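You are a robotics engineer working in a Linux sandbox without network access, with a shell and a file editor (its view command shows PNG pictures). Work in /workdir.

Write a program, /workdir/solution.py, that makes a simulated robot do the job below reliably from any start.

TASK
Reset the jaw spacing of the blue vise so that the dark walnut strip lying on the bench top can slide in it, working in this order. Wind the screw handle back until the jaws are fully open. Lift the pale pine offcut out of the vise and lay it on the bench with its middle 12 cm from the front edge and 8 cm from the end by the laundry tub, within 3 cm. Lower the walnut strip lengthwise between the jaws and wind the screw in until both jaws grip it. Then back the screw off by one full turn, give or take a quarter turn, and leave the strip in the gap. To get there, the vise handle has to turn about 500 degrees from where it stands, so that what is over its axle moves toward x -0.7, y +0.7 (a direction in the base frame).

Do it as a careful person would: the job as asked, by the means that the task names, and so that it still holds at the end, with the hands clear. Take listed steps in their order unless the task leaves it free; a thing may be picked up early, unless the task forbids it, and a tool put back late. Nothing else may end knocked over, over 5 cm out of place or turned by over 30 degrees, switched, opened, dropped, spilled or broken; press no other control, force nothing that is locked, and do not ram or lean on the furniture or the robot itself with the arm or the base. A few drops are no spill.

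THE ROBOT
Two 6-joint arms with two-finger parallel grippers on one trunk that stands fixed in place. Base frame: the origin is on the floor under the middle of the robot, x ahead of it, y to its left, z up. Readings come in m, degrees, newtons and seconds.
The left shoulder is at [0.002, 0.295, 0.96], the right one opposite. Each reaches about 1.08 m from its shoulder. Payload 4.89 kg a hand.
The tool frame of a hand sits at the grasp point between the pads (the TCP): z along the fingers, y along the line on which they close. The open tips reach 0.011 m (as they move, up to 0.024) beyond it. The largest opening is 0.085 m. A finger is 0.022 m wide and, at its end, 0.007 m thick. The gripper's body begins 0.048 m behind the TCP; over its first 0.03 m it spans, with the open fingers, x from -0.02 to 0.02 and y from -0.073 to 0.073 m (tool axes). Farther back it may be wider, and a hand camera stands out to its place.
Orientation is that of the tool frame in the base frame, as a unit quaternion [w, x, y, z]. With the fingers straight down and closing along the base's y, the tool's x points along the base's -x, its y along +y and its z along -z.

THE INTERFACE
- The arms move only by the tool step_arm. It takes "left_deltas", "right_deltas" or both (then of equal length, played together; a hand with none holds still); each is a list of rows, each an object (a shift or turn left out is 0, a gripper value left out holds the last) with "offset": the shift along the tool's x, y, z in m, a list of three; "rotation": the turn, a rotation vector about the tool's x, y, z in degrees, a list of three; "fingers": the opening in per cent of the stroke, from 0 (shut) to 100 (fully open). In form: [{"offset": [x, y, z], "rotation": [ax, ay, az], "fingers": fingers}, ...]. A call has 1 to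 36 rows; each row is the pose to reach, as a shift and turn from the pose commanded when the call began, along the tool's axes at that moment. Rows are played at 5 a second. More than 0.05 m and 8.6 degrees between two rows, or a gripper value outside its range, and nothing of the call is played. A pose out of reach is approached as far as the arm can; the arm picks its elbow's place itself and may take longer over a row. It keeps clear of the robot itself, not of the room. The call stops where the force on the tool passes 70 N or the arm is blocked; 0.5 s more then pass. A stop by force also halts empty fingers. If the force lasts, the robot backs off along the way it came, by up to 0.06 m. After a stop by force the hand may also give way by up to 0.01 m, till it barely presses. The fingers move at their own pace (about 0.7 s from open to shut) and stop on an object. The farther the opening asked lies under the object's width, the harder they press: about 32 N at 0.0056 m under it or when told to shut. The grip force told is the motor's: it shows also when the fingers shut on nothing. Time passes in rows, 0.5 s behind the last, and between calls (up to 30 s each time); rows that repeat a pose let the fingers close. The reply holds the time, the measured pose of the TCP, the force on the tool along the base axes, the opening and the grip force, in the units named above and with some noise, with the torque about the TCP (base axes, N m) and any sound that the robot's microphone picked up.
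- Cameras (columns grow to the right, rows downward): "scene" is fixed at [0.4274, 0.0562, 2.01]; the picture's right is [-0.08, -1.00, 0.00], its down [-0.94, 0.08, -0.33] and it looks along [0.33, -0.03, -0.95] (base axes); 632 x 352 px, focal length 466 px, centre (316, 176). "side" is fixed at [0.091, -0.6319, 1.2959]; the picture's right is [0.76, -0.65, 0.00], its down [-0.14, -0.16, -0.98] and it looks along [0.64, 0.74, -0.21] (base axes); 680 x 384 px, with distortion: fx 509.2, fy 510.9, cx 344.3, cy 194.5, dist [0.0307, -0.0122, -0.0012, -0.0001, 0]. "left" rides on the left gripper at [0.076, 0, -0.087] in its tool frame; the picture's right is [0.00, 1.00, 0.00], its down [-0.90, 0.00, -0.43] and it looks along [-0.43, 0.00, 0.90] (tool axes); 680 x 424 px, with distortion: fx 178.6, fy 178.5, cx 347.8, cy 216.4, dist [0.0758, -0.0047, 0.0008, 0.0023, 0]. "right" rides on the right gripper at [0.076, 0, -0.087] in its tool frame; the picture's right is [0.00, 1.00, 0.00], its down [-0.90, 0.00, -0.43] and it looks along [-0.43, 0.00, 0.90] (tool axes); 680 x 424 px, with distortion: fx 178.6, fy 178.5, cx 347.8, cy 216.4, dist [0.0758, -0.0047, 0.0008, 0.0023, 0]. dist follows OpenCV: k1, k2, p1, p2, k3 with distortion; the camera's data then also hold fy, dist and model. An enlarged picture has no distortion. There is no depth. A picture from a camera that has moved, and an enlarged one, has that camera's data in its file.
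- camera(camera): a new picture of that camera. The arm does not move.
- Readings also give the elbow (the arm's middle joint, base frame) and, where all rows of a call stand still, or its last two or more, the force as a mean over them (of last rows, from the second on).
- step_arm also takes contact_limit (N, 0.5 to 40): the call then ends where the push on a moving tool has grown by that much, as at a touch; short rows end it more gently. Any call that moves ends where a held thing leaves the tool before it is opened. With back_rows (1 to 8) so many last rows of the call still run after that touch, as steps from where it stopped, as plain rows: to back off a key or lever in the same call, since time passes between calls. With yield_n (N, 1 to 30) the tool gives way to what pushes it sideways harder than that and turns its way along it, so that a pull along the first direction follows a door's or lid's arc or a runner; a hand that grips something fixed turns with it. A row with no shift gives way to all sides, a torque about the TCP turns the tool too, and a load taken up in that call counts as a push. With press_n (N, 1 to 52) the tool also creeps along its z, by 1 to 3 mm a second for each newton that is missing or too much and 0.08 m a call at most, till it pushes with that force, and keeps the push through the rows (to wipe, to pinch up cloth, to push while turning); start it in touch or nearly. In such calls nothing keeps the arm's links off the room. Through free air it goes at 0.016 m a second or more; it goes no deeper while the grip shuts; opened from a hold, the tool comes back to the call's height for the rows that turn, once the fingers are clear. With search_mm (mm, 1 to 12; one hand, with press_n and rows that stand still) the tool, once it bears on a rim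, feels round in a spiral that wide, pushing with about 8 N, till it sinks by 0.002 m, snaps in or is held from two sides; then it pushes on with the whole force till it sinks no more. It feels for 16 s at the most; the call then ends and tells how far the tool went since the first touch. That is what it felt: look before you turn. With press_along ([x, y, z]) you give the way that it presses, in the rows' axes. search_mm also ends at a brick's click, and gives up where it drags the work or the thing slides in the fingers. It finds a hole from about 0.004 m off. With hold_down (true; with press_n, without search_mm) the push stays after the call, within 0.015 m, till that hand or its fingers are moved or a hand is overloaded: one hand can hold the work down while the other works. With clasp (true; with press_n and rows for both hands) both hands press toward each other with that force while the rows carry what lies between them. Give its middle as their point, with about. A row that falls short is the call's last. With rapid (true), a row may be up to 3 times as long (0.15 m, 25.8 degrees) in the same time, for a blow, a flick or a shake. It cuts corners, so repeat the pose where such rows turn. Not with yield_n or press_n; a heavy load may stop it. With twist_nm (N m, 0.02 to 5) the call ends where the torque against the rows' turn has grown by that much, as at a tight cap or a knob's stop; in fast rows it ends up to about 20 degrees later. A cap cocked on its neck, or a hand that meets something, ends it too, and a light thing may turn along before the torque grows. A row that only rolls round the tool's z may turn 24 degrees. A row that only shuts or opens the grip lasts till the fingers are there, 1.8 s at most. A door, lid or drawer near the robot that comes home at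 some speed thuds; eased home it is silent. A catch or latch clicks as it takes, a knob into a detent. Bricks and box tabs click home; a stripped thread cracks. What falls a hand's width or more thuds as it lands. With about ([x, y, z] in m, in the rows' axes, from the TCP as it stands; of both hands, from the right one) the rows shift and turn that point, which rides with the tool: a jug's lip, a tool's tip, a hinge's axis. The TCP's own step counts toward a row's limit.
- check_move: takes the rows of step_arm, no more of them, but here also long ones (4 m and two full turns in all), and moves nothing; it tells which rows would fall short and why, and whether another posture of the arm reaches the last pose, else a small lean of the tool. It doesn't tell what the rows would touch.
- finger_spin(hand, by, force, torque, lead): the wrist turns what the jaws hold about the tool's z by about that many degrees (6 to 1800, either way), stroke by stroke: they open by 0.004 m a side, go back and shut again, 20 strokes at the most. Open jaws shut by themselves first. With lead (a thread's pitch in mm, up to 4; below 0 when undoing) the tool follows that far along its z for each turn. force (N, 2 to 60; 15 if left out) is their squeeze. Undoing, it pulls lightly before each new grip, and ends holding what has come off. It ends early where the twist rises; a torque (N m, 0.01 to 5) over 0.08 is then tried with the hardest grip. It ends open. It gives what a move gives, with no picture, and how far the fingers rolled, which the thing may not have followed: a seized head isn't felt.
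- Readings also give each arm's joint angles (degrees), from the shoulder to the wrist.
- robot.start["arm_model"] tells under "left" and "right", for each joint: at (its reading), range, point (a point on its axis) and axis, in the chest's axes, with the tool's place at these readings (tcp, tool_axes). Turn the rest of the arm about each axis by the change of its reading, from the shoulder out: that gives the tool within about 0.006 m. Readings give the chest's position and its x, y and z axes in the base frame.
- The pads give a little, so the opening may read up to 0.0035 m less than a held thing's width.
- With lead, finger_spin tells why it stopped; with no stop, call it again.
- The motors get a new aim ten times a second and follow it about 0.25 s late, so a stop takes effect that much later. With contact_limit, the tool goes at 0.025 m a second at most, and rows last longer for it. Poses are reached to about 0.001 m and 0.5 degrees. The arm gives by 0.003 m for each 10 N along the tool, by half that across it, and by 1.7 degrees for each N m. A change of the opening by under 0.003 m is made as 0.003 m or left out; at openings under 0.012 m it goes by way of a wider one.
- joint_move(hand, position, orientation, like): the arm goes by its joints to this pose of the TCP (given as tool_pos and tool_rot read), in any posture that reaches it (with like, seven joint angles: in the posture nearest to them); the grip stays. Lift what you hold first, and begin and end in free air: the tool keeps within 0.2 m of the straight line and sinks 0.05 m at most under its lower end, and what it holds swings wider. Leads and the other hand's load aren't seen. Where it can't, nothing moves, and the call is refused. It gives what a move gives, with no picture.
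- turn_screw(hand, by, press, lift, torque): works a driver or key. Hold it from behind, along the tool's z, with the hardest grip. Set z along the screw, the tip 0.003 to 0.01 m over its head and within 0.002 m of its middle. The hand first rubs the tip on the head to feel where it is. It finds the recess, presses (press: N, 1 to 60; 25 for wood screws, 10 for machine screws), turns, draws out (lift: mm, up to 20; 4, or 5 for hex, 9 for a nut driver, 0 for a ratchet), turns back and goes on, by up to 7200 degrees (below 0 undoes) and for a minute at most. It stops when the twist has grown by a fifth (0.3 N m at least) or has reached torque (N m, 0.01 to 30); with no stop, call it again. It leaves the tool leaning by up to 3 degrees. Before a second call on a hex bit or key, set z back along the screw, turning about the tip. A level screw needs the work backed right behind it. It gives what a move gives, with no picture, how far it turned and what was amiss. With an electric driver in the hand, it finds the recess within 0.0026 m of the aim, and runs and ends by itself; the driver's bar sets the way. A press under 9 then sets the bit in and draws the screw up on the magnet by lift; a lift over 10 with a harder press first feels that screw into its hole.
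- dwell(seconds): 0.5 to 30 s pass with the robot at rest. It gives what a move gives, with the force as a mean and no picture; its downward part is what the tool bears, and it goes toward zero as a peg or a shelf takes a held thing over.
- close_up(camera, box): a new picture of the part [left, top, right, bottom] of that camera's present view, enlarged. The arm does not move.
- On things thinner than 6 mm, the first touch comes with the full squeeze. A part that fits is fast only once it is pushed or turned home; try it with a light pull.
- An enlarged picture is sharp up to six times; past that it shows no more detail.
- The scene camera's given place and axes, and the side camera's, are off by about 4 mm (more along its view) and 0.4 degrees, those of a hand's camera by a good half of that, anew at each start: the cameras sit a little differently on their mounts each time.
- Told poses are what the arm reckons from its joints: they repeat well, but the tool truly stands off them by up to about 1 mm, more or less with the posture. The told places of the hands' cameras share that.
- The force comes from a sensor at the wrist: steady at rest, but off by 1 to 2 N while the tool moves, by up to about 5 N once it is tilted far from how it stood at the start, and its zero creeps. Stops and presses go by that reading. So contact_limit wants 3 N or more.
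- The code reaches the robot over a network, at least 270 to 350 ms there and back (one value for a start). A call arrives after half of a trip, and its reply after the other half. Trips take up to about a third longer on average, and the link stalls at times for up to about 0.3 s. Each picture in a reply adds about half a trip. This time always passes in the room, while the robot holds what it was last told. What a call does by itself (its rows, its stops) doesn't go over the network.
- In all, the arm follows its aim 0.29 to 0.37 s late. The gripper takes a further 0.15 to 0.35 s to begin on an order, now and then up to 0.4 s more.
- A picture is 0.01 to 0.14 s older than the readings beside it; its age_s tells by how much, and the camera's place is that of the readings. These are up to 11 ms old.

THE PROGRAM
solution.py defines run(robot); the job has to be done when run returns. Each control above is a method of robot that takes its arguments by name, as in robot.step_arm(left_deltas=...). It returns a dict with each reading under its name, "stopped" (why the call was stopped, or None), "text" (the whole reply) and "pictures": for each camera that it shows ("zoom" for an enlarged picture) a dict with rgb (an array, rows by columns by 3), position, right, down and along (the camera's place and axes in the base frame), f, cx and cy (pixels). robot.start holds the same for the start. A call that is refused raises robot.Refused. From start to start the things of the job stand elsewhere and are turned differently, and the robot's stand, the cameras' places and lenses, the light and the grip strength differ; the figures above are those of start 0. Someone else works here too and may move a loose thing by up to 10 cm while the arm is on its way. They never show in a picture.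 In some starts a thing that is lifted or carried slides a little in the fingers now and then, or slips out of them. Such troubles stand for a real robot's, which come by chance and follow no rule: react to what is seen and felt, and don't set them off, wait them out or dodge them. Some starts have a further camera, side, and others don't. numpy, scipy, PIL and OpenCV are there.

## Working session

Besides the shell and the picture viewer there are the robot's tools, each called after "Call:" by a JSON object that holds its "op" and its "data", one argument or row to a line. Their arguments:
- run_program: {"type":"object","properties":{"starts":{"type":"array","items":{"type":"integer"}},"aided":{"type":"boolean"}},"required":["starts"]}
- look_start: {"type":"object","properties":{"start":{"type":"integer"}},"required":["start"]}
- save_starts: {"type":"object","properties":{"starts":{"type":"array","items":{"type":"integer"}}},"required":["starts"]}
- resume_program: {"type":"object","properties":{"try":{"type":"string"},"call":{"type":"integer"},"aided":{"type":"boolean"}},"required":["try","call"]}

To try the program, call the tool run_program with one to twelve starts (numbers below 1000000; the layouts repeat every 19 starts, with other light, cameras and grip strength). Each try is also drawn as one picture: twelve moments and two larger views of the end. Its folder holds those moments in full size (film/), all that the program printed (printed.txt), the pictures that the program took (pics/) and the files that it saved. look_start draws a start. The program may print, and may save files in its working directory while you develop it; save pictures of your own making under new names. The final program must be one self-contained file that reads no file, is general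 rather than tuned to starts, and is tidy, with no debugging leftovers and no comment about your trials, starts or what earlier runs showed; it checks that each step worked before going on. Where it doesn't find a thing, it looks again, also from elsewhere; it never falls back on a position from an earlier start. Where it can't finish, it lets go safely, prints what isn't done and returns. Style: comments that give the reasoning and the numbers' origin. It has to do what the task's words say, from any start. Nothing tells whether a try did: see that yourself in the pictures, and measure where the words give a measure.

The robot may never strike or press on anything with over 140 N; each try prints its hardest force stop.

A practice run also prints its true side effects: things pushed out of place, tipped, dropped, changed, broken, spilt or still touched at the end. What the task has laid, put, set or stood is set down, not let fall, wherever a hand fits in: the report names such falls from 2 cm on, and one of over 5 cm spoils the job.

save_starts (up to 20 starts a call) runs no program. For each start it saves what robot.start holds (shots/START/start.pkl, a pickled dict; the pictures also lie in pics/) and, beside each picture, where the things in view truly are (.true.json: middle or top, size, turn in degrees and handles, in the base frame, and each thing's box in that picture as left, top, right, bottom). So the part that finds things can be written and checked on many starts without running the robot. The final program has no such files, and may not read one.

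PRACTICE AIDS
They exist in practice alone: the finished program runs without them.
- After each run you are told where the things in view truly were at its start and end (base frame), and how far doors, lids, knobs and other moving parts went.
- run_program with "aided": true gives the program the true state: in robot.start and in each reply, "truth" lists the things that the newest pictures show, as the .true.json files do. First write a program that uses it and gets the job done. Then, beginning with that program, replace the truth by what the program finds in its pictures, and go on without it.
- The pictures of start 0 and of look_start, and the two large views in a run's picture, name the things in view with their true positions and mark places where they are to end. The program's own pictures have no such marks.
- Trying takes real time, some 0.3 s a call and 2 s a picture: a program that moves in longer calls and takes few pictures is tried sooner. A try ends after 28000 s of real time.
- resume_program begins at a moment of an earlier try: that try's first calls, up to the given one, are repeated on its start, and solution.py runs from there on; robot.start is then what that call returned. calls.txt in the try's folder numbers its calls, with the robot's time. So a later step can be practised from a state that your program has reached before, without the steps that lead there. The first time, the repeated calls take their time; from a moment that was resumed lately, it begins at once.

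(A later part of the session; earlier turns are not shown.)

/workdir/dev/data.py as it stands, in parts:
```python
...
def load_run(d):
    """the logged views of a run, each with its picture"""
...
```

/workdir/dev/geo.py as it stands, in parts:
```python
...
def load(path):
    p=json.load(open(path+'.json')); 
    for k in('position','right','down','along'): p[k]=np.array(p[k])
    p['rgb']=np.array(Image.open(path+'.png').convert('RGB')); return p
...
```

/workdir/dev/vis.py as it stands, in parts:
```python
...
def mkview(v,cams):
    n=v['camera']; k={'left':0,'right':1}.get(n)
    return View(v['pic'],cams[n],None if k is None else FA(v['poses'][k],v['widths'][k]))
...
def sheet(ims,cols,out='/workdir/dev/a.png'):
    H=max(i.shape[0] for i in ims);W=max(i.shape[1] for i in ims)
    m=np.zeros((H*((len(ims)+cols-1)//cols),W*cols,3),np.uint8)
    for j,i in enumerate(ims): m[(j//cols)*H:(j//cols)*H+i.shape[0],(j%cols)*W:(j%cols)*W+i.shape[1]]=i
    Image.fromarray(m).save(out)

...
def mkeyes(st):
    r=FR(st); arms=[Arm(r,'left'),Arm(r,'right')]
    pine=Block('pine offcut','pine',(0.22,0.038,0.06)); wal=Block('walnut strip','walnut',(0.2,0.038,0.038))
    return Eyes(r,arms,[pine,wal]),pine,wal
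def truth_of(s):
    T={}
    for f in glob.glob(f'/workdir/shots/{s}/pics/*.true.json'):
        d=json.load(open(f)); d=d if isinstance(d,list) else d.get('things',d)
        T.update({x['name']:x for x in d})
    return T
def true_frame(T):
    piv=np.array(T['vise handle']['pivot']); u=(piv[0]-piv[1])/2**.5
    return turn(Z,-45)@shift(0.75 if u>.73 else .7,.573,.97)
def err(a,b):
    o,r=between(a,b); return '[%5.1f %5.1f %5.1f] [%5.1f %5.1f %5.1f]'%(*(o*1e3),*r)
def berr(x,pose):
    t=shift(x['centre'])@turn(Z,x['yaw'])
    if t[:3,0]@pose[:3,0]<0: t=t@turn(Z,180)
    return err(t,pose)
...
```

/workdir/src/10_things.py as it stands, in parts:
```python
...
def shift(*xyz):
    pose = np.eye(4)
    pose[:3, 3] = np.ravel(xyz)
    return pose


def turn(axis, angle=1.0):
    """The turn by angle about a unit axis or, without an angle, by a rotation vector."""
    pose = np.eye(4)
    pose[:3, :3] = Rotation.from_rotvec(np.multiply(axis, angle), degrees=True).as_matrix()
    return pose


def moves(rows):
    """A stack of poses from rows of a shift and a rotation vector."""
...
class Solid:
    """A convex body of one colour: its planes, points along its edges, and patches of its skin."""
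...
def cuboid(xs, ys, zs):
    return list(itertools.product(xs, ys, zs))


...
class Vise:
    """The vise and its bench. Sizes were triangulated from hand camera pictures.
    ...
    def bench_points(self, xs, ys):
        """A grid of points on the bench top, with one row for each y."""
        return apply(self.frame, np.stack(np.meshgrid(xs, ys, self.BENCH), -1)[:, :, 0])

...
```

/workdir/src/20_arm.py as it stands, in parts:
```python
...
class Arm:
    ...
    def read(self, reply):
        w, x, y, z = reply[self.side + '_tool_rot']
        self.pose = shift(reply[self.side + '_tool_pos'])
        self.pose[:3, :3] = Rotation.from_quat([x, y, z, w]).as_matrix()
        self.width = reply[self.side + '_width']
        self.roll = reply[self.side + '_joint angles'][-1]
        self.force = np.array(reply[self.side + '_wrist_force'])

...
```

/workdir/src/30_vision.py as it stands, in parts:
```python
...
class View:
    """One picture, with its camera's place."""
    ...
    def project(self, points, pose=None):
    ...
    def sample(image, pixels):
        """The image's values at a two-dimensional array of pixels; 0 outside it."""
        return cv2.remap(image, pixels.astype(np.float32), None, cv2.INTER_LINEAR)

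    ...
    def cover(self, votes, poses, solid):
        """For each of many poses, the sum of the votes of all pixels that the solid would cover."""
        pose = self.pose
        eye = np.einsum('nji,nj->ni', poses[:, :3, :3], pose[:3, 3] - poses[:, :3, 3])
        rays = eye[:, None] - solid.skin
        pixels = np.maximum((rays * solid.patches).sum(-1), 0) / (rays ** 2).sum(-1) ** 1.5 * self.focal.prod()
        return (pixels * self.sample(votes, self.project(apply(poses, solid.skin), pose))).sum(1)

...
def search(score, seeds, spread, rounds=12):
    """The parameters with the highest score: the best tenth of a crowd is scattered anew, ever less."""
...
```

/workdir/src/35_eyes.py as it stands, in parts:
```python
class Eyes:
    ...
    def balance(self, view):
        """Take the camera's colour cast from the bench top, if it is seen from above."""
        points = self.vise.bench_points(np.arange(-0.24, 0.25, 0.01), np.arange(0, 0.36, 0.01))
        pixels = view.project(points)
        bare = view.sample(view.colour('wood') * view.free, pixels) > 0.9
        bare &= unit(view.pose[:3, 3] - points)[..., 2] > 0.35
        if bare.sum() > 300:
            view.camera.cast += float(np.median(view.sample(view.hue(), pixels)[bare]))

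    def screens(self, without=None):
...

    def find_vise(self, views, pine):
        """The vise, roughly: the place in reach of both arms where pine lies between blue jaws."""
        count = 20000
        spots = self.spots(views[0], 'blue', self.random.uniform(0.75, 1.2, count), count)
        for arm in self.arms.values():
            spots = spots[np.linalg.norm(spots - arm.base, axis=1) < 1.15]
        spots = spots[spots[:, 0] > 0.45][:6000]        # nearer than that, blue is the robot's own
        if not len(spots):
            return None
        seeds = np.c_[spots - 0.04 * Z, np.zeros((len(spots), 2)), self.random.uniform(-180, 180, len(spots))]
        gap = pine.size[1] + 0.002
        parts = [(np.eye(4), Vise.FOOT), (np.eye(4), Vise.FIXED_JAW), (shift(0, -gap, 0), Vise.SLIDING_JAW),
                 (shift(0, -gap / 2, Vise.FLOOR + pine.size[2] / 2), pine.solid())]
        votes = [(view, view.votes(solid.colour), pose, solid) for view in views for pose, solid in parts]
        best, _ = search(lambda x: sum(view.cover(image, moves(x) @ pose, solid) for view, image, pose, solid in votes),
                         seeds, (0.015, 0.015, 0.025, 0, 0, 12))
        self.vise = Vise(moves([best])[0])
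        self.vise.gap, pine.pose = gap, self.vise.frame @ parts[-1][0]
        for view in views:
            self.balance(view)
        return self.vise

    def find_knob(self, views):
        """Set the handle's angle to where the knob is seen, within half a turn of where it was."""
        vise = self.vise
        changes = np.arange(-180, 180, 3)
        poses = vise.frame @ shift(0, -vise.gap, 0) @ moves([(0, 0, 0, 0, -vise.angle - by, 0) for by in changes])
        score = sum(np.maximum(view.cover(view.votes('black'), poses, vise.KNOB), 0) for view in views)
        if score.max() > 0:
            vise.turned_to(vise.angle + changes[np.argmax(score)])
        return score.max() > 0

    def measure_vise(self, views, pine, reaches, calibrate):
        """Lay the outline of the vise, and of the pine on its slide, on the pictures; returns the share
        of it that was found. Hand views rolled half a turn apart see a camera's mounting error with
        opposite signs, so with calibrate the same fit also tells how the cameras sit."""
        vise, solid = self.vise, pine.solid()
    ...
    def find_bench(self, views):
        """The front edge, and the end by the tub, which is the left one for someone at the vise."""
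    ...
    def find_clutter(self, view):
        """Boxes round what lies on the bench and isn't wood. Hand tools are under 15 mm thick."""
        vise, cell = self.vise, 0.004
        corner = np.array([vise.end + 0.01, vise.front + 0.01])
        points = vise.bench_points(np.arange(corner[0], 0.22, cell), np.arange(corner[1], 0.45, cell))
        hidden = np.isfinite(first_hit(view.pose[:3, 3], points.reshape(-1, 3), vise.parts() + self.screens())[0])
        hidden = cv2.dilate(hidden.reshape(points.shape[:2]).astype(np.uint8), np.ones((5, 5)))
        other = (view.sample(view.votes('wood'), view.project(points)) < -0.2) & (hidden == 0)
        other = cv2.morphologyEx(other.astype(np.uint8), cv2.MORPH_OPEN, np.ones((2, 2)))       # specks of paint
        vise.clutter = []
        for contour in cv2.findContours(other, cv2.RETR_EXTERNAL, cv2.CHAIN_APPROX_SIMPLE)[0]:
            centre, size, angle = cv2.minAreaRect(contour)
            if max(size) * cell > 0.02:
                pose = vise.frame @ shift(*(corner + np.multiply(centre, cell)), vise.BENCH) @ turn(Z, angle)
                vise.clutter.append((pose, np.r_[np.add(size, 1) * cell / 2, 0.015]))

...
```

View /workdir/dev/a.png

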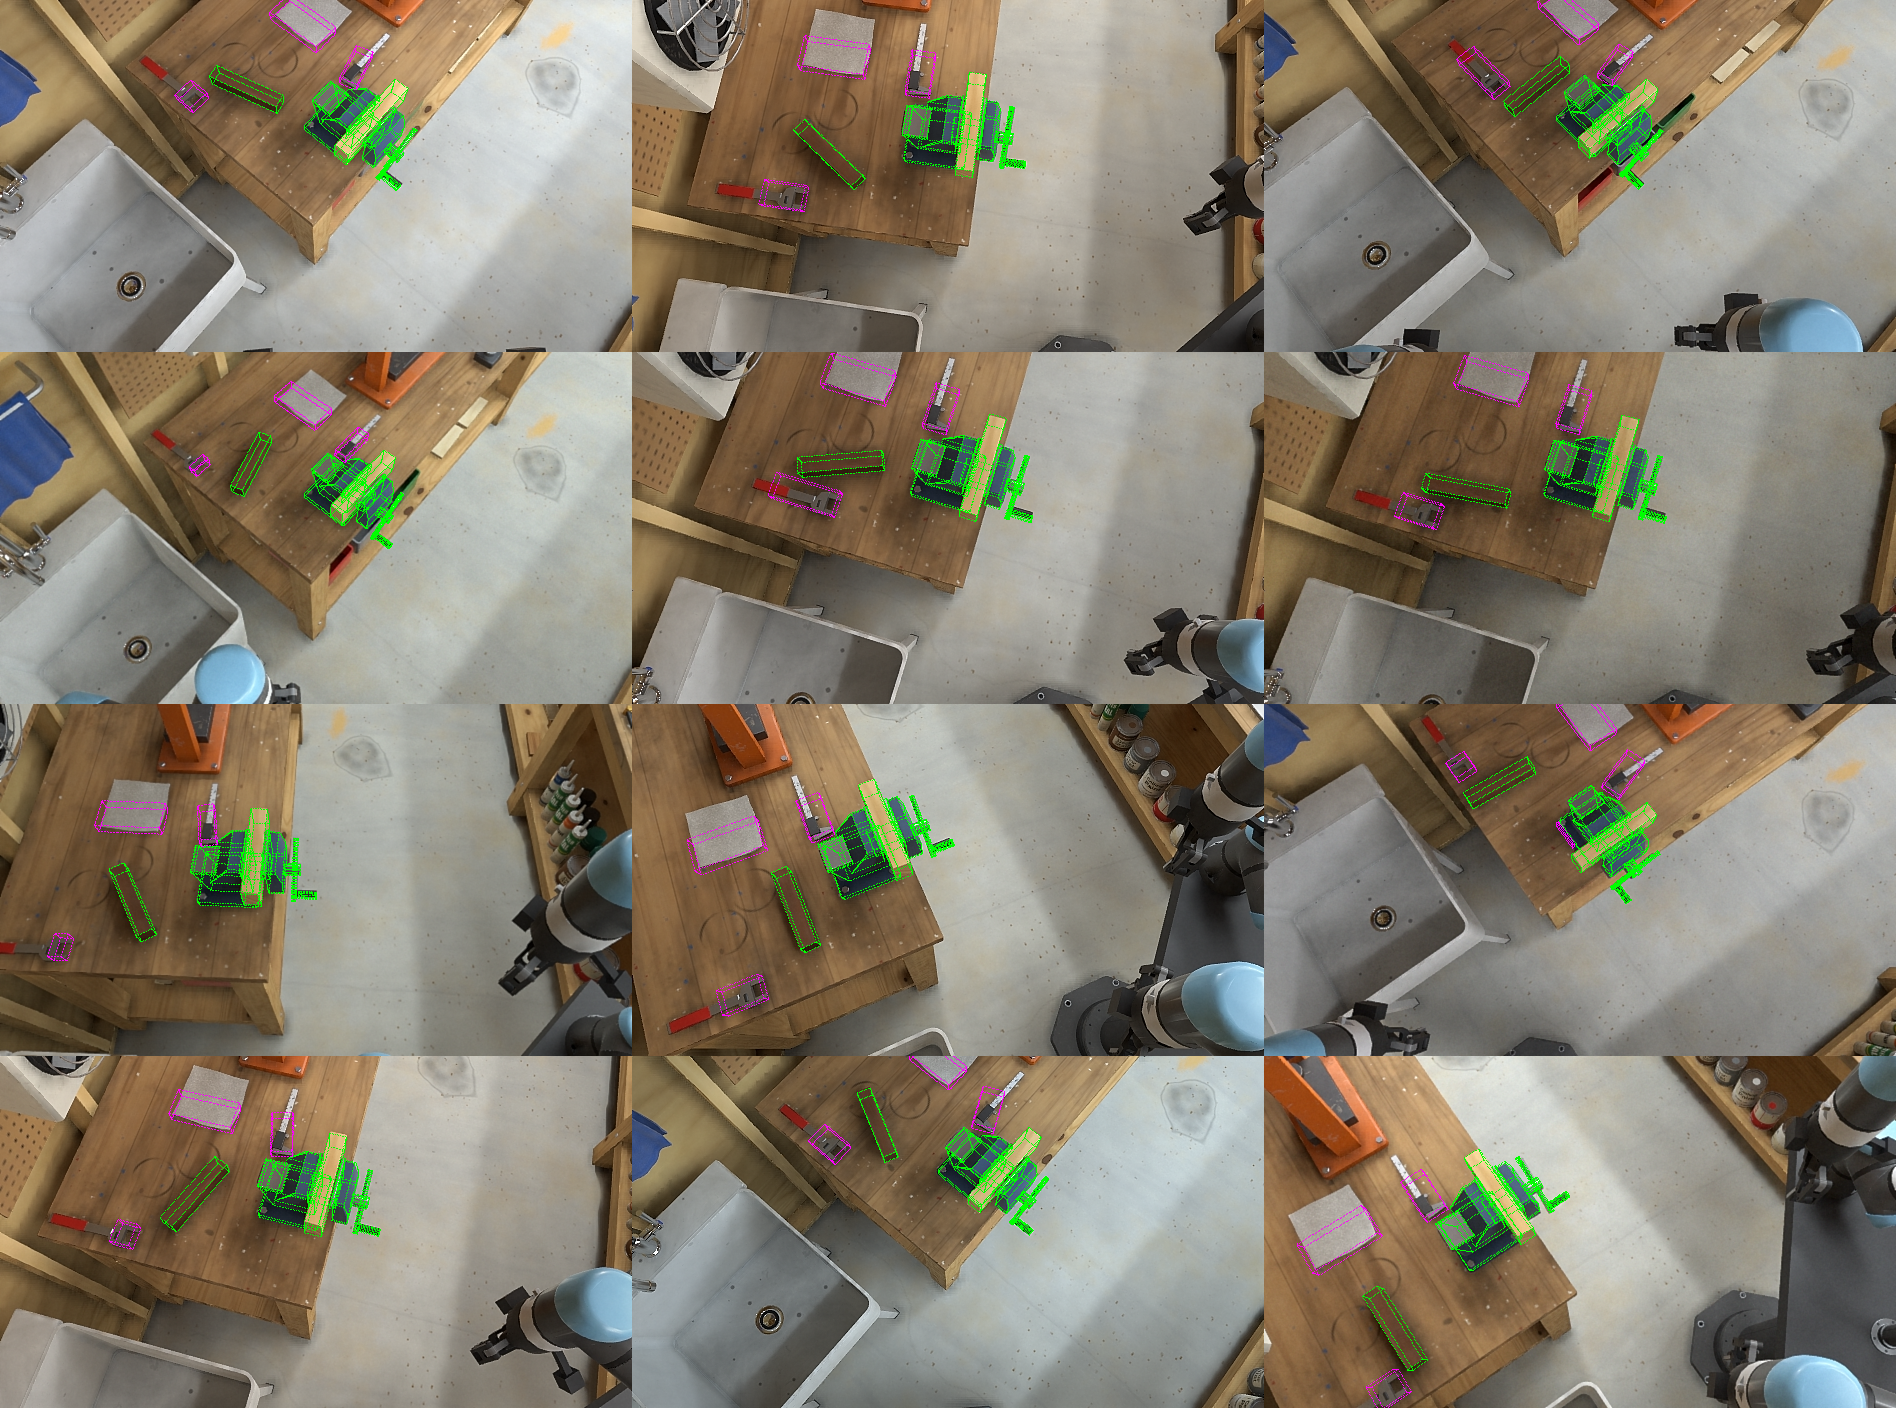

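```bash
cd /workdir; cat > dev/t7.py <<'E'
exec(open('/workdir/dev/vis.py').read())
ims=[]
for s in map(int,sys.argv[1:]):
    st=pickle.load(open(f'shots/{s}/start.pkl','rb')); T=truth_of(s); F=true_frame(T)
    eyes,pine,wal=mkeyes(st); t=time.time()
    views=[View(st['pictures'][n],eyes.cameras[n],eyes.arms.get(n)) for n in('scene',)]
    vise=eyes.find_vise(views,pine); e1=err(F,vise.frame); t1=time.time()-t
    sh=eyes.measure_vise(views,pine,(.015,.01,.006,.004),False)
    print(s,e1,'->',err(F,vise.frame),'share %.2f gap %.1f'%(sh,vise.gap*1e3),'%.1f'%t1)
    v=views[0]; px=v.project(vise.bench_points(np.arange(-.32,.25,.002),np.arange(.55,-.1,-.002)))
    c=np.stack([v.sample(v.red,px),v.sample(v.yellow,px)],-1); d=np.linalg.norm(c-np.median(c.reshape(-1,2),0),axis=-1)
    if s in(0,3,6,8,10,12,16,17,18): ims+=[np.hstack([v.sample(v.rgb,px).astype(np.uint8),np.stack([(d>.09)*255,(d>.12)*255,(d>.15)*255],-1).astype(np.uint8)])]
    if s>15: ims.append(views[0].rgb.astype(np.uint8))
sheet(ims[:12],3)
E
python3 dev/t7.py $(seq 0 18)
```

```text
0 [ 71.1  24.1 -136.7] [  0.0   0.0   1.5] -> [ 32.3  11.9 -61.7] [  0.0  -0.0  -0.1] share 0.59 gap 44.2 3.1
1 [125.6  -9.1 -308.1] [  0.0  -0.0  -2.1] -> [118.7  -0.6 -286.5] [  0.0  -0.0   0.8] share 0.49 gap 51.2 3.0
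2 [-26.8 -657.6 -36.6] [ -0.0  -0.0 -115.0] -> [-34.0 -653.7 -40.3] [ -0.0  -0.0 -115.8] share 0.11 gap 40.3 2.9
3 [-621.9 -73.4 -90.4] [  0.0  -0.0 -75.2] -> [-622.6 -78.5 -61.7] [  0.0  -0.0 -75.5] share 0.19 gap 40.0 2.8
4 [ 60.8  -4.3 -173.0] [  0.0   0.0   1.5] -> [ 53.1  -0.4 -139.7] [  0.0  -0.0   0.3] share 0.58 gap 46.9 2.8
5 [ 66.2   5.1 -186.5] [  0.0   0.0   2.6] -> [ 60.1   9.8 -153.0] [  0.0  -0.0   0.4] share 0.58 gap 47.0 3.0
6 [ 41.3   5.6 -68.8] [  0.0   0.0   0.8] -> [ 15.9  -1.5 -24.8] [  0.0  -0.0   0.0] share 0.74 gap 42.4 3.1
7 [ 43.0 -12.7 -87.9] [  0.0   0.0   0.7] -> [ 13.9  -7.1 -27.1] [  0.0  -0.0  -0.1] share 0.80 gap 41.7 3.0
8 [ 35.4  31.4 -163.3] [  0.0  -0.0  -0.1] -> [ 33.1  30.5 -139.4] [  0.0  -0.0  -0.6] share 0.55 gap 47.4 3.3
9 [172.4  33.5 -316.4] [  0.0  -0.0  -0.9] -> [164.3  37.4 -293.0] [  0.0  -0.0  -2.7] share 0.47 gap 51.1 3.1
10 [ 35.6  13.6 -44.1] [  0.0   0.0   0.5] -> [ 21.2   8.6  -2.7] [  0.0  -0.0   0.3] share 0.80 gap 41.9 3.0
11 [ 53.9  -8.5 -148.4] [  0.0   0.0   1.0] -> [ 22.6  -1.3 -87.3] [  0.0  -0.0   0.2] share 0.63 gap 44.4 3.1
12 [135.1  59.0 -366.9] [ -0.0  -0.0 -178.9] -> [129.4  41.3 -338.4] [ -0.0  -0.0 -179.3] share 0.39 gap 48.2 2.9
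13 [ 39.7   5.5 -134.7] [  0.0   0.0   1.1] -> [ 32.6   9.3 -106.7] [  0.0  -0.0  -0.7] share 0.57 gap 45.6 3.1
14 [133.2  47.5 -199.0] [  0.0  -0.0  -1.3] -> [128.7  47.9 -177.0] [  0.0  -0.0  -2.1] share 0.52 gap 48.6 2.9
15 [148.0  23.9 -250.0] [  0.0   0.0   1.6] -> [124.9  26.5 -221.6] [  0.0  -0.0  -0.6] share 0.53 gap 51.4 2.9
16 [105.6  96.4 -301.2] [  0.0   0.0 179.1] -> [102.2  87.0 -299.1] [ -0.0  -0.0 -179.7] share 0.32 gap 39.3 3.1
17 [-727.5 106.4  37.5] [  0.0  -0.0  53.9] -> [-725.7 110.2  47.6] [  0.0  -0.0  56.2] share 0.16 gap 39.8 3.5
18 [101.6  38.4 -336.5] [ -0.0  -0.0 -179.4] -> [ 93.5  23.6 -308.4] [ -0.0  -0.0 -179.0] share 0.39 gap 47.4 3.0
```

View /workdir/dev/a.png

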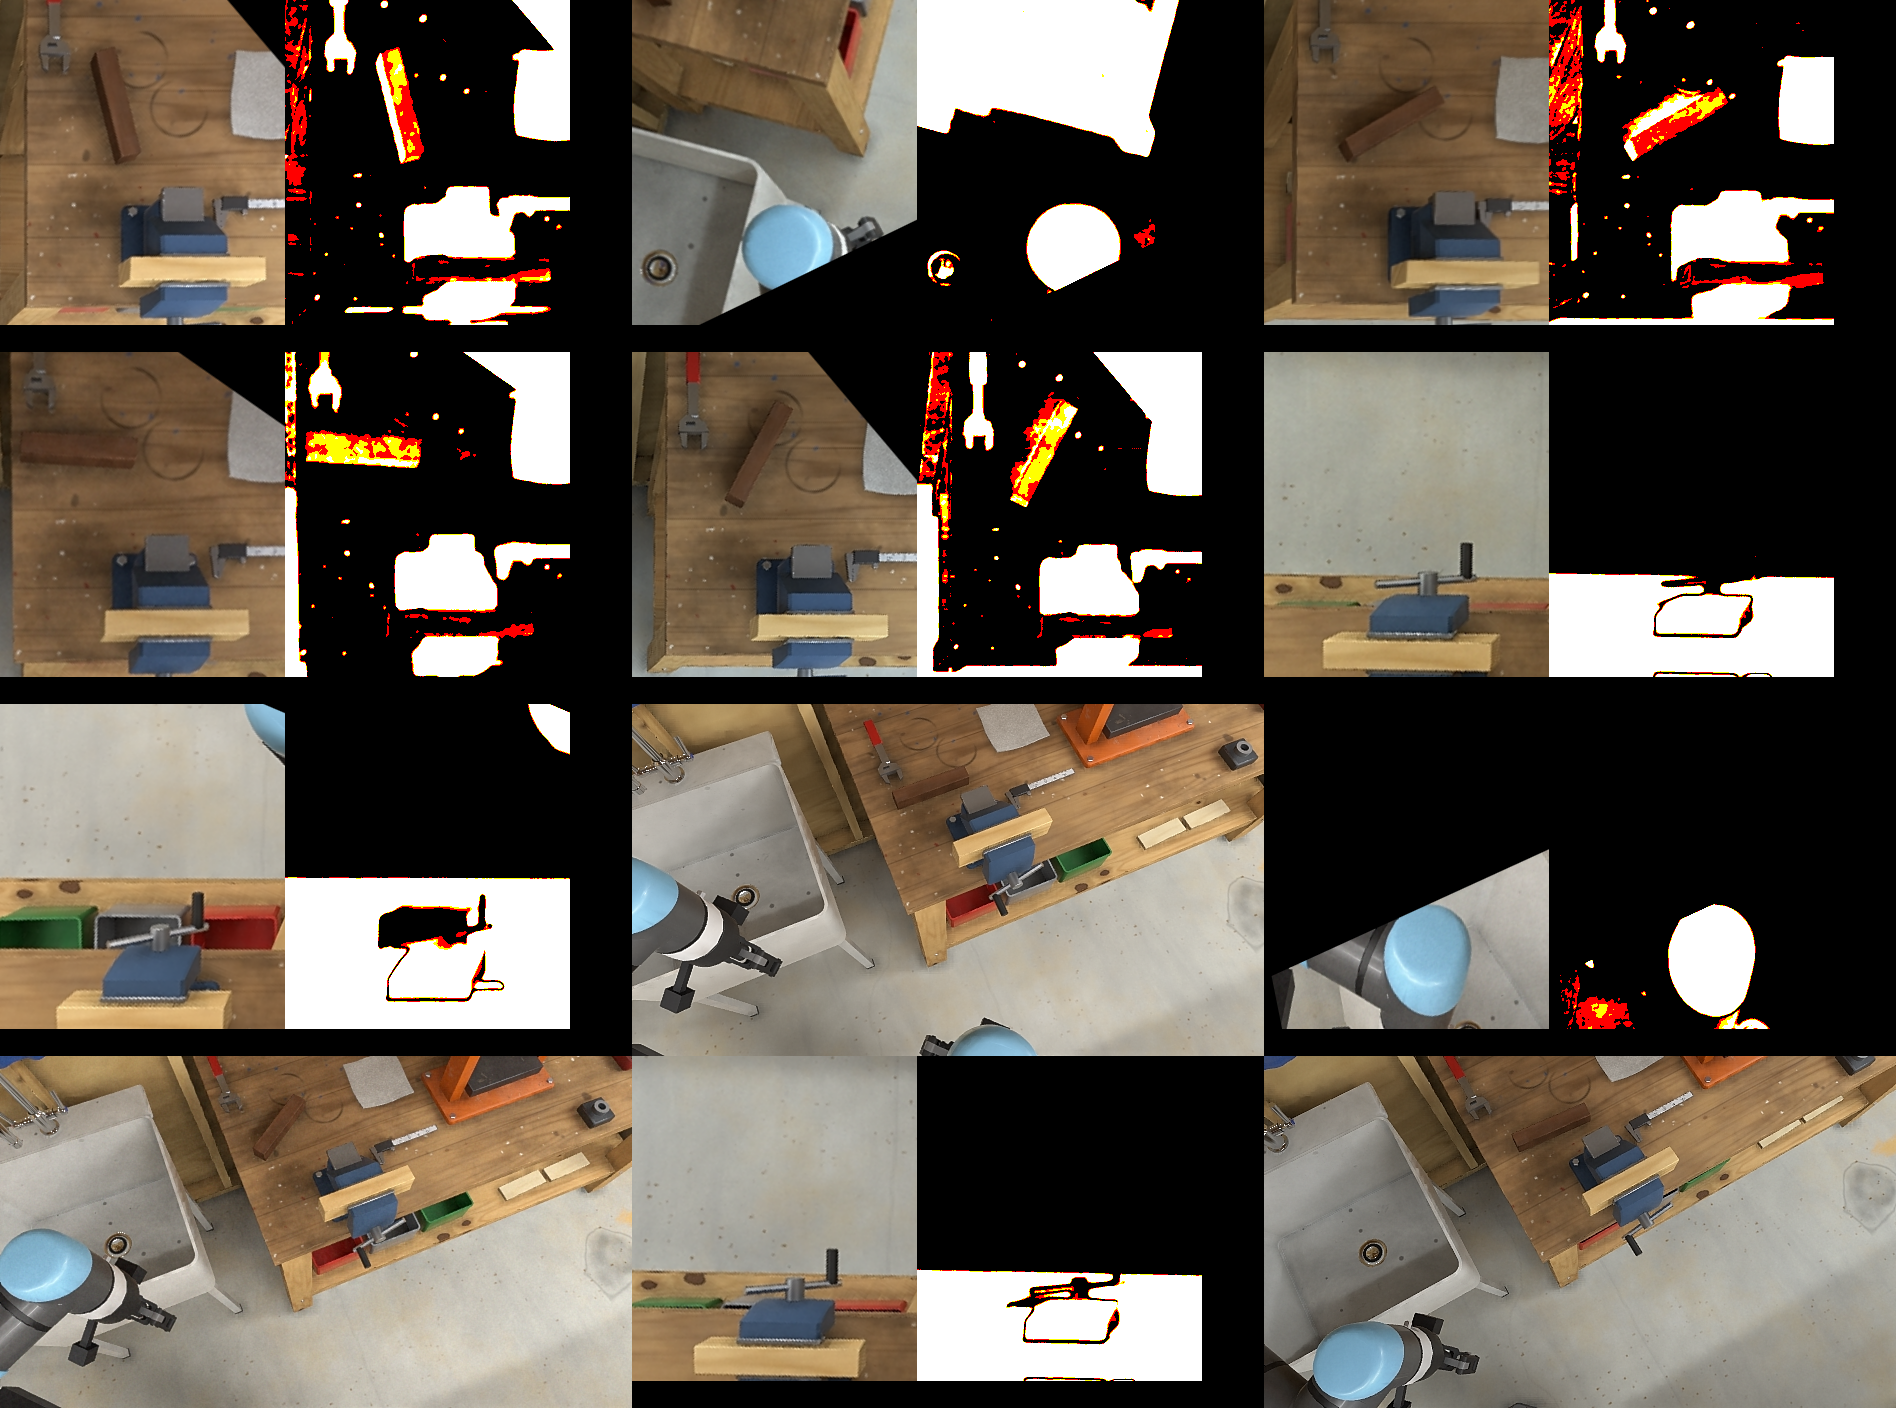

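```bash
cd /workdir; python3 - <<'E'
s=open('src/35_eyes.py').read()
a=s.index('    def find_vise'); b=s.index('    def find_knob')
s=s[:a]+'''    def find_vise(self, views, pine):
        """The vise, roughly, from above: the place in reach where pine lies between two blue jaw tops."""
        seeds = []
        for view in views:
            spots = self.spots(view, 'blue', self.random.uniform(0.75, 1.25, 12000), 12000)
            for arm in self.arms.values():
                spots = spots[np.linalg.norm(spots - arm.base, axis=1) < 1.15]
            seeds += [np.r_[spot - Vise.TOP * Z, 0, 0, self.random.uniform(-180, 180)] for spot in spots]
        if not seeds:
            return None
        gap = pine.size[1] + 0.002
        seat = shift(0, -gap / 2, Vise.FLOOR + pine.size[2] / 2)
        top = Solid('blue', cuboid((-0.053, 0.053), (-0.013, 0.013), (Vise.TOP - 0.003, Vise.TOP)))
        parts = [(seat, pine.solid()), (shift(0, 0.02, 0), top), (shift(0, -gap - 0.02, 0), top)]
        votes = [{colour: view.votes(colour) for colour in ('pine', 'blue')} for view in views]

        def covers(frames, parts):
            return np.array([sum(view.cover(vote[solid.colour], frames @ pose, solid) for view, vote in zip(views, votes))
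                             for pose, solid in parts])

        def score(x):       # the weakest of the three counts extra: walls have pine, the robot has blue
            pixels = covers(moves(x), parts)
            return pixels.sum(0) + 3 * pixels.min(0)

        best, pixels = search(score, seeds, (0.015, 0.015, 0.04, 0, 0, 12))
        if pixels < 500:
            return None
        # The tops look alike either way round; the foot lies on the fixed jaw's side.
        frames = moves([best]) @ np.array([np.eye(4), shift(0, -gap, 0) @ turn(Z, 180)])
        self.vise = Vise(frames[np.argmax(covers(frames, [(np.eye(4), Vise.FOOT), (np.eye(4), Vise.FIXED_JAW)]).sum(0))])
        self.vise.gap, pine.pose = gap, self.vise.frame @ seat
        for view in views:
            self.balance(view)
        return self.vise

'''+s[b:]
s=s.replace('''        other = (view.sample(view.votes('wood'), view.project(points)) < -0.2) & (hidden == 0)
''','''        pixels = view.project(points)
        tint = view.sample(np.dstack([view.red, view.yellow]), pixels)
        bare = (hidden == 0) & (view.sample(view.free, pixels) > 0.99)
        # The bench's grain and stains stay within 0.09 of its usual tint, and steel lies 0.2 off.
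        other = bare & (np.linalg.norm(tint - np.median(tint[bare], axis=0), axis=-1) > 0.13)
''').replace('''"""Boxes round what lies on the bench and isn't wood.''','''"""Boxes round whatever else lies on the bench.''')
open('src/35_eyes.py','w').write(s)
E
python3 dev/t7.py $(seq 0 18)
```

```text
0 [-26.5 -14.2  55.9] [  0.0  -0.0  -0.7] -> [  2.0  -4.7   5.4] [  0.0  -0.0  -0.2] share 0.72 gap 40.4 1.8
1 [ -6.6  -4.3  19.9] [  0.0  -0.0   0.2] -> [ -0.3  -4.8   3.1] [  0.0  -0.0  -0.3] share 0.71 gap 40.4 2.4
2 [-18.4 -13.7  68.5] [  0.0  -0.0  -0.6] -> [  5.1   3.0  11.1] [  0.0  -0.0  -0.1] share 0.69 gap 40.3 1.7
3 [-61.3 -35.2 107.9] [  0.0  -0.0  -1.1] -> [-50.7 -34.5  90.6] [  0.0  -0.0   0.6] share 0.49 gap 35.3 1.3
4 [-23.0  -7.1  50.8] [  0.0  -0.0   0.2] -> [ -3.8  -6.6   6.3] [  0.0  -0.0  -0.5] share 0.74 gap 39.9 2.3
5 [-28.4   2.5  65.9] [  0.0  -0.0  -0.8] -> [ -3.2   3.1   7.2] [  0.0  -0.0  -0.5] share 0.65 gap 39.6 1.8
6 [-52.2 -20.0  87.9] [  0.0  -0.0  -0.7] -> [-13.9 -12.9  34.2] [  0.0  -0.0  -0.1] share 0.65 gap 38.8 1.8
7 [ -5.4  -5.7   9.9] [  0.0  -0.0   0.0] -> [  2.0  -5.8   1.2] [  0.0  -0.0  -0.4] share 0.79 gap 40.2 2.4
8 [-27.5 -10.2  55.4] [  0.0  -0.0  -0.5] -> [-15.0  -4.4  17.5] [  0.0  -0.0  -0.3] share 0.67 gap 39.5 1.4
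9 [-30.3  -3.1  61.5] [  0.0  -0.0   1.3] -> [ -1.0   2.4  12.4] [  0.0  -0.0   0.1] share 0.69 gap 40.1 2.3
10 [-27.3  -8.7 111.9] [  0.0  -0.0  -0.2] -> [  9.5   2.0  32.0] [  0.0  -0.0  -0.1] share 0.75 gap 39.4 1.5
11 [-14.5   3.7   5.1] [  0.0  -0.0   0.1] -> [ -9.7   3.1  -3.4] [  0.0  -0.0  -0.4] share 0.75 gap 40.1 2.6
12 [-15.4 -11.4  79.9] [  0.0  -0.0   0.5] -> [  0.6   0.7  20.5] [  0.0  -0.0  -0.4] share 0.67 gap 40.0 1.4
13 [-35.6  -0.9  72.2] [  0.0  -0.0  -1.0] -> [-13.3   0.7  16.5] [  0.0  -0.0  -0.5] share 0.72 gap 39.6 2.6
14 [-30.4 -11.3  48.4] [  0.0  -0.0  -2.1] -> [ -3.0  -4.6  17.2] [  0.0  -0.0  -0.6] share 0.62 gap 40.2 2.0
15 [-27.2  -6.6  41.3] [  0.0  -0.0   0.5] -> [  1.3  -2.6  10.0] [  0.0  -0.0  -0.2] share 0.64 gap 40.0 2.3
16 [-11.9 -12.6  28.1] [  0.0  -0.0  -0.5] -> [ -4.4  -2.2  -3.5] [  0.0  -0.0   0.1] share 0.71 gap 38.9 2.1
17 [-17.4 -50.4  37.6] [ -0.0  -0.0 -179.8] -> [-24.4 -52.1  40.8] [ -0.0  -0.0 -179.0] share 0.28 gap 43.5 1.7
18 [-16.5 -61.3  42.7] [  0.0   0.0 179.9] -> [-21.4 -55.7  14.6] [  0.0   0.0 179.9] share 0.48 gap 39.7 2.2
```

```bash
cd /workdir; python3 - <<'E'
s=open('src/35_eyes.py').read()
a=s.index("        # The tops look alike"); b=s.index("        self.vise.gap, pine.pose = gap")
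s=s[:a]+'''        frame = moves([best])[0]
        if frame[:2, 1] @ frame[:2, 3] < 0:     # the tops look alike either way round; the handle faces the robot
            frame = frame @ shift(0, -gap, 0) @ turn(Z, 180)
        self.vise = Vise(frame)
'''+s[b:]
s=s.replace('''        def covers(frames, parts):
            return np.array([sum(view.cover(vote[solid.colour], frames @ pose, solid) for view, vote in zip(views, votes))
                             for pose, solid in parts])

        def score(x):       # the weakest of the three counts extra: walls have pine, the robot has blue
            pixels = covers(moves(x), parts)
            return pixels.sum(0) + 3 * pixels.min(0)
''','''        def score(x):       # the weakest of the three counts extra: walls have pine, the robot has blue
            pixels = np.sum([[view.cover(vote[solid.colour], moves(x) @ pose, solid) for pose, solid in parts]
                             for view, vote in zip(views, votes)], axis=0)
            return pixels.sum(0) + 3 * pixels.min(0)
''')
open('src/35_eyes.py','w').write(s)
E
cat > dev/t8.py <<'E'
exec(open('/workdir/dev/vis.py').read())
ims=[]
for run in sys.argv[1:]:
    L=load_run(run); s=int(run.split('start')[1]); st=pickle.load(open(f'shots/{s%19}/start.pkl','rb')); T=L[0]['T']; F=true_frame(T)
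    eyes,pine,wal=mkeyes(st); t=time.time()
    V=[mkview(v,eyes.cameras) for v in L if v['tag']=='survey']
    eyes.find_vise(V[:1],pine); eyes.measure_vise(V[:1],pine,(.02,.02,.015,.01),False); print(run,err(F,eyes.vise.frame))
    vise=eyes.find_vise(V[:2],pine); print('  ',err(F,vise.frame)); eyes.find_knob(V[1:2]); 
    sh=eyes.measure_vise(V[:2],pine,(.015,.01,.006),False); print('  ',err(F,vise.frame),sh,vise.angle%360,eyes.find_bench(V[1:2]),vise.front,vise.end)
    for v in V: eyes.balance(v)
    base=(vise.frame,vise.gap,vise.angle,pine.pose)
    for sub in ([0,1,2,3,4,5,6],[0,2,4,5,6],[2,4,5,6],[5,6]):
        vise.frame,vise.gap,vise.angle,pine.pose=base
        for c in eyes.cameras.values(): c.mount=np.zeros(6)
        W=[V[i] for i in sub]; t=time.time(); eyes.find_knob([w for w in W if w is not V[0]]); a=vise.angle%360
        sh=eyes.measure_vise(W,pine,(.01,.006,.004,.003,.003),True)
        print('  ',sub,err(F,vise.frame),'sh %.2f gap %.1f ang %.0f %.1f'%(sh,vise.gap*1e3,a,vise.angle%360),'pine',berr(T['pine offcut'],pine.pose),(eyes.doubt*1e3)[:3].round(1),(eyes.cameras['left'].mount*[1e3,1e3,1e3,1,1,1]).round(2),'%.1f'%(time.time()-t))
    print('  ',eyes.find_bench([V[1],V[5]]),vise.front,vise.end,[round(c.cast,3) for c in eyes.cameras.values()])
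E
python3 dev/t8.py runs/015_start{1,2,4} runs/014_start1
```

```text
runs/015_start1 [  0.8  -4.8  -0.0] [  0.0  -0.0  -0.4]
   [-158.3 -89.8 177.0] [ -0.0  -0.0 -112.0]
   [-165.4 -80.2 174.3] [ -0.0  -0.0 -109.9] 0.02959830866807611 0.0 False -0.06 -0.5
   [0, 1, 2, 3, 4, 5, 6] [-164.7 -85.1 167.1] [ -0.0  -0.0 -105.3] sh 0.05 gap 40.7 ang 0 0.0 pine [184.0  61.3 167.1] [  0.0   0.0  74.8] [4.4 2.7 2.1] [ 0.03 -0.34 -0.29  0.01  0.   -0.  ] 0.8
   [0, 2, 4, 5, 6] [-164.7 -85.1 167.1] [ -0.0  -0.0 -105.3] sh 0.06 gap 40.7 ang 0 0.0 pine [184.0  61.3 167.1] [  0.0   0.0  74.8] [4.4 2.7 2.1] [ 0.03 -0.34 -0.29  0.01  0.   -0.  ] 0.6
   [2, 4, 5, 6] [-164.7 -83.9 167.2] [ -0.0  -0.0 -105.5] sh 0.07 gap 41.0 ang 0 0.0 pine [183.9  60.1 167.2] [  0.0   0.0  74.6] [4.6 2.8 2. ] [-0.07 -0.33 -0.2   0.01 -0.   -0.  ] 0.4
   [5, 6] [-153.7 -101.4 179.0] [ -0.0  -0.0 -98.2] sh 0.09 gap 40.0 ang 0 0.0 pine [174.0  80.1 179.0] [  0.0   0.0  81.8] [ 1.7  8.2 26.3] [ 1.06  0.15  0.28 -0.01  0.02  0.01] 0.2
   False -0.06 -0.5 [-0.015, -0.022, 0.0]
runs/015_start2 [  7.2   4.9   5.5] [  0.0  -0.0   0.0]
   [-208.2 -72.6 188.9] [  0.0  -0.0  -6.8]
   [-192.9 -61.9 203.3] [  0.0  -0.0  -4.5] 0.09197651663405088 0.0 False -0.06 -0.5
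   [0, 1, 2, 3, 4, 5, 6] [-191.6 -57.1 199.4] [  0.0  -0.0  -4.0] sh 0.05 gap 40.8 ang 333 333.6 pine [-196.3 -58.1 199.4] [  0.0  -0.0  -3.8] [3.  4.2 3.5] [0. 0. 0. 0. 0. 0.] 0.8
   [0, 2, 4, 5, 6] [-191.0 -56.0 197.3] [  0.0  -0.0  -3.0] sh 0.07 gap 40.1 ang 333 332.0 pine [-195.8 -56.9 197.3] [  0.0  -0.0  -2.9] [3.1 4.4 3.7] [0. 0. 0. 0. 0. 0.] 0.6
   [2, 4, 5, 6] [-186.9 -63.2 193.3] [  0.0  -0.0  -4.0] sh 0.05 gap 38.3 ang 333 331.5 pine [-191.8 -64.9 193.3] [  0.0  -0.0  -4.0] [2.9 5.  3.7] [ 0.   -0.01  0.04  0.   -0.   -0.  ] 0.4
   [5, 6] [-192.9 -61.9 203.3] [  0.0  -0.0  -4.5] sh 0.00 gap 38.8 ang 330 330.0 pine [-195.6 -63.6 203.3] [  0.0  -0.0  -4.5] [20. 20. 30.] [0. 0. 0. 0. 0. 0.] 0.2
   False -0.06 -0.5 [0.006, 0.015, 0.0]
runs/015_start4 [ -2.4  -6.3   1.0] [  0.0  -0.0  -0.4]
   [-166.6 -87.1 226.2] [  0.0  -0.0 -69.1]
   [-164.5 -81.6 226.7] [  0.0  -0.0 -68.8] 0.024774774774774775 0.0 False -0.06 -0.5
   [0, 1, 2, 3, 4, 5, 6] [-165.0 -75.7 229.8] [  0.0  -0.0 -70.1] sh 0.03 gap 39.9 ang 339 339.0 pine [-185.3 -60.8 229.8] [  0.0  -0.0 -70.1] [4.8 3.4 4.7] [0. 0. 0. 0. 0. 0.] 0.8
   [0, 2, 4, 5, 6] [-164.9 -75.7 229.6] [  0.0  -0.0 -70.1] sh 0.03 gap 39.9 ang 339 339.1 pine [-185.3 -60.5 229.6] [  0.0  -0.0 -70.1] [4.8 3.4 4.7] [0. 0. 0. 0. 0. 0.] 0.6
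   [2, 4, 5, 6] [-166.7 -73.8 230.3] [  0.0  -0.0 -69.2] sh 0.03 gap 40.1 ang 339 339.1 pine [-187.1 -58.8 230.3] [  0.0  -0.0 -69.3] [9.7 5.6 5.5] [0. 0. 0. 0. 0. 0.] 0.4
   [5, 6] [-164.5 -81.6 226.7] [  0.0  -0.0 -68.8] sh 0.00 gap 40.0 ang 0 0.0 pine [-183.2 -70.2 226.7] [  0.0  -0.0 -68.8] [20. 20. 30.] [0. 0. 0. 0. 0. 0.] 0.2
   False -0.06 -0.5 [0.005, -0.006, 0.0]
runs/014_start1 [  0.6  -4.8   0.4] [  0.0  -0.0  -0.5]
   [-10.7  -4.3  28.2] [  0.0  -0.0  -0.0]
   [ -0.2  -4.8   2.2] [  0.0  -0.0  -0.6] 0.7792207792207793 225.83157097811502 True -0.052000000000000005 -0.26900000000000013
   [0, 1, 2, 3, 4, 5, 6] [  1.7  -0.6  -1.4] [  0.0  -0.0   0.1] sh 0.70 gap 40.8 ang 226 220.1 pine [  1.9  -1.9  -1.4] [  0.0  -0.0  -0.2] [0.5 0.5 0.4] [-0.19 -0.25  0.89  0.02  0.    0.01] 0.8
   [0, 2, 4, 5, 6] [  1.6  -0.7  -1.3] [  0.0  -0.0   0.1] sh 0.70 gap 40.8 ang 226 220.2 pine [  1.9  -2.0  -1.3] [  0.0  -0.0  -0.2] [0.6 0.5 0.6] [-0.17 -0.24  0.84  0.02  0.    0.01] 0.6
   [2, 4, 5, 6] [  1.7  -0.6  -1.3] [  0.0  -0.0   0.1] sh 0.68 gap 40.8 ang 226 220.2 pine [  1.8  -2.0  -1.3] [  0.0  -0.0  -0.2] [0.6 0.6 0.6] [-0.2  -0.21  0.85  0.02  0.    0.01] 0.4
   [5, 6] [  1.6  -0.5  -1.3] [  0.0  -0.0  -0.2] sh 0.68 gap 40.5 ang 220 220.1 pine [  1.4  -1.8  -1.3] [  0.0  -0.0  -0.3] [1.6 1.6 1.7] [-0.35  0.3   0.01 -0.02 -0.    0.  ] 0.2
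   False -0.052000000000000005 -0.26900000000000013 [0.018, 0.004, 0.0]
```

Call:
{"op": "save_starts", "data": {
  "starts": [19,20,21,22,23,24,25,26,27,28,29,30,31,32,33,34,35,36,37]
}}

```text
shots/19: start.pkl, pics/000_scene.true.json, pics/000_right.true.json, pics/000_left.true.json, pics/000_side.true.json
shots/20: start.pkl, pics/000_scene.true.json, pics/000_right.true.json, pics/000_left.true.json, pics/000_side.true.json
shots/21: start.pkl, pics/000_scene.true.json, pics/000_right.true.json, pics/000_left.true.json, pics/000_side.true.json
shots/22: start.pkl, pics/000_scene.true.json, pics/000_right.true.json, pics/000_left.true.json, pics/000_side.true.json
shots/23: start.pkl, pics/000_scene.true.json, pics/000_right.true.json, pics/000_left.true.json, pics/000_side.true.json
shots/24: start.pkl, pics/000_scene.true.json, pics/000_right.true.json, pics/000_left.true.json, pics/000_side.true.json
shots/25: start.pkl, pics/000_scene.true.json, pics/000_right.true.json, pics/000_left.true.json, pics/000_side.true.json
shots/26: start.pkl, pics/000_scene.true.json, pics/000_right.true.json, pics/000_left.true.json, pics/000_side.true.json
shots/27: start.pkl, pics/000_scene.true.json, pics/000_right.true.json, pics/000_left.true.json, pics/000_side.true.json
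shots/28: start.pkl, pics/000_scene.true.json, pics/000_right.true.json, pics/000_left.true.json, pics/000_side.true.json
shots/29: start.pkl, pics/000_scene.true.json, pics/000_right.true.json, pics/000_left.true.json, pics/000_side.true.json
shots/30: start.pkl, pics/000_scene.true.json, pics/000_right.true.json, pics/000_left.true.json, pics/000_side.true.json
shots/31: start.pkl, pics/000_scene.true.json, pics/000_right.true.json, pics/000_left.true.json, pics/000_side.true.json
shots/32: start.pkl, pics/000_scene.true.json, pics/000_right.true.json, pics/000_left.true.json, pics/000_side.true.json
shots/33: start.pkl, pics/000_scene.true.json, pics/000_right.true.json, pics/000_left.true.json, pics/000_side.true.json
shots/34: start.pkl, pics/000_scene.true.json, pics/000_right.true.json, pics/000_left.true.json, pics/000_side.true.json
shots/35: start.pkl, pics/000_scene.true.json, pics/000_right.true.json, pics/000_left.true.json, pics/000_side.true.json
shots/36: start.pkl, pics/000_scene.true.json, pics/000_right.true.json, pics/000_left.true.json, pics/000_side.true.json
shots/37: start.pkl, pics/000_scene.true.json, pics/000_right.true.json, pics/000_left.true.json, pics/000_side.true.json
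```

Call:
{"op": "save_starts", "data": {
  "starts": [38,39,40,41,42,43,44,45,46,47,48,49,50,51,52,53,54,55,56]
}}

```text
shots/38: start.pkl, pics/000_scene.true.json, pics/000_right.true.json, pics/000_left.true.json, pics/000_side.true.json
shots/39: start.pkl, pics/000_scene.true.json, pics/000_right.true.json, pics/000_left.true.json, pics/000_side.true.json
shots/40: start.pkl, pics/000_scene.true.json, pics/000_right.true.json, pics/000_left.true.json, pics/000_side.true.json
shots/41: start.pkl, pics/000_scene.true.json, pics/000_right.true.json, pics/000_left.true.json, pics/000_side.true.json
shots/42: start.pkl, pics/000_scene.true.json, pics/000_right.true.json, pics/000_left.true.json, pics/000_side.true.json
shots/43: start.pkl, pics/000_scene.true.json, pics/000_right.true.json, pics/000_left.true.json, pics/000_side.true.json
shots/44: start.pkl, pics/000_scene.true.json, pics/000_right.true.json, pics/000_left.true.json, pics/000_side.true.json
shots/45: start.pkl, pics/000_scene.true.json, pics/000_right.true.json, pics/000_left.true.json, pics/000_side.true.json
shots/46: start.pkl, pics/000_scene.true.json, pics/000_right.true.json, pics/000_left.true.json, pics/000_side.true.json
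shots/47: start.pkl, pics/000_scene.true.json, pics/000_right.true.json, pics/000_left.true.json, pics/000_side.true.json
shots/48: start.pkl, pics/000_scene.true.json, pics/000_right.true.json, pics/000_left.true.json, pics/000_side.true.json
shots/49: start.pkl, pics/000_scene.true.json, pics/000_right.true.json, pics/000_left.true.json, pics/000_side.true.json
shots/50: start.pkl, pics/000_scene.true.json, pics/000_right.true.json, pics/000_left.true.json, pics/000_side.true.json
shots/51: start.pkl, pics/000_scene.true.json, pics/000_right.true.json, pics/000_left.true.json, pics/000_side.true.json
shots/52: start.pkl, pics/000_scene.true.json, pics/000_right.true.json, pics/000_left.true.json, pics/000_side.true.json
shots/53: start.pkl, pics/000_scene.true.json, pics/000_right.true.json, pics/000_left.true.json, pics/000_side.true.json
shots/54: start.pkl, pics/000_scene.true.json, pics/000_right.true.json, pics/000_left.true.json, pics/000_side.true.json
shots/55: start.pkl, pics/000_scene.true.json, pics/000_right.true.json, pics/000_left.true.json, pics/000_side.true.json
shots/56: start.pkl, pics/000_scene.true.json, pics/000_right.true.json, pics/000_left.true.json, pics/000_side.true.json
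```

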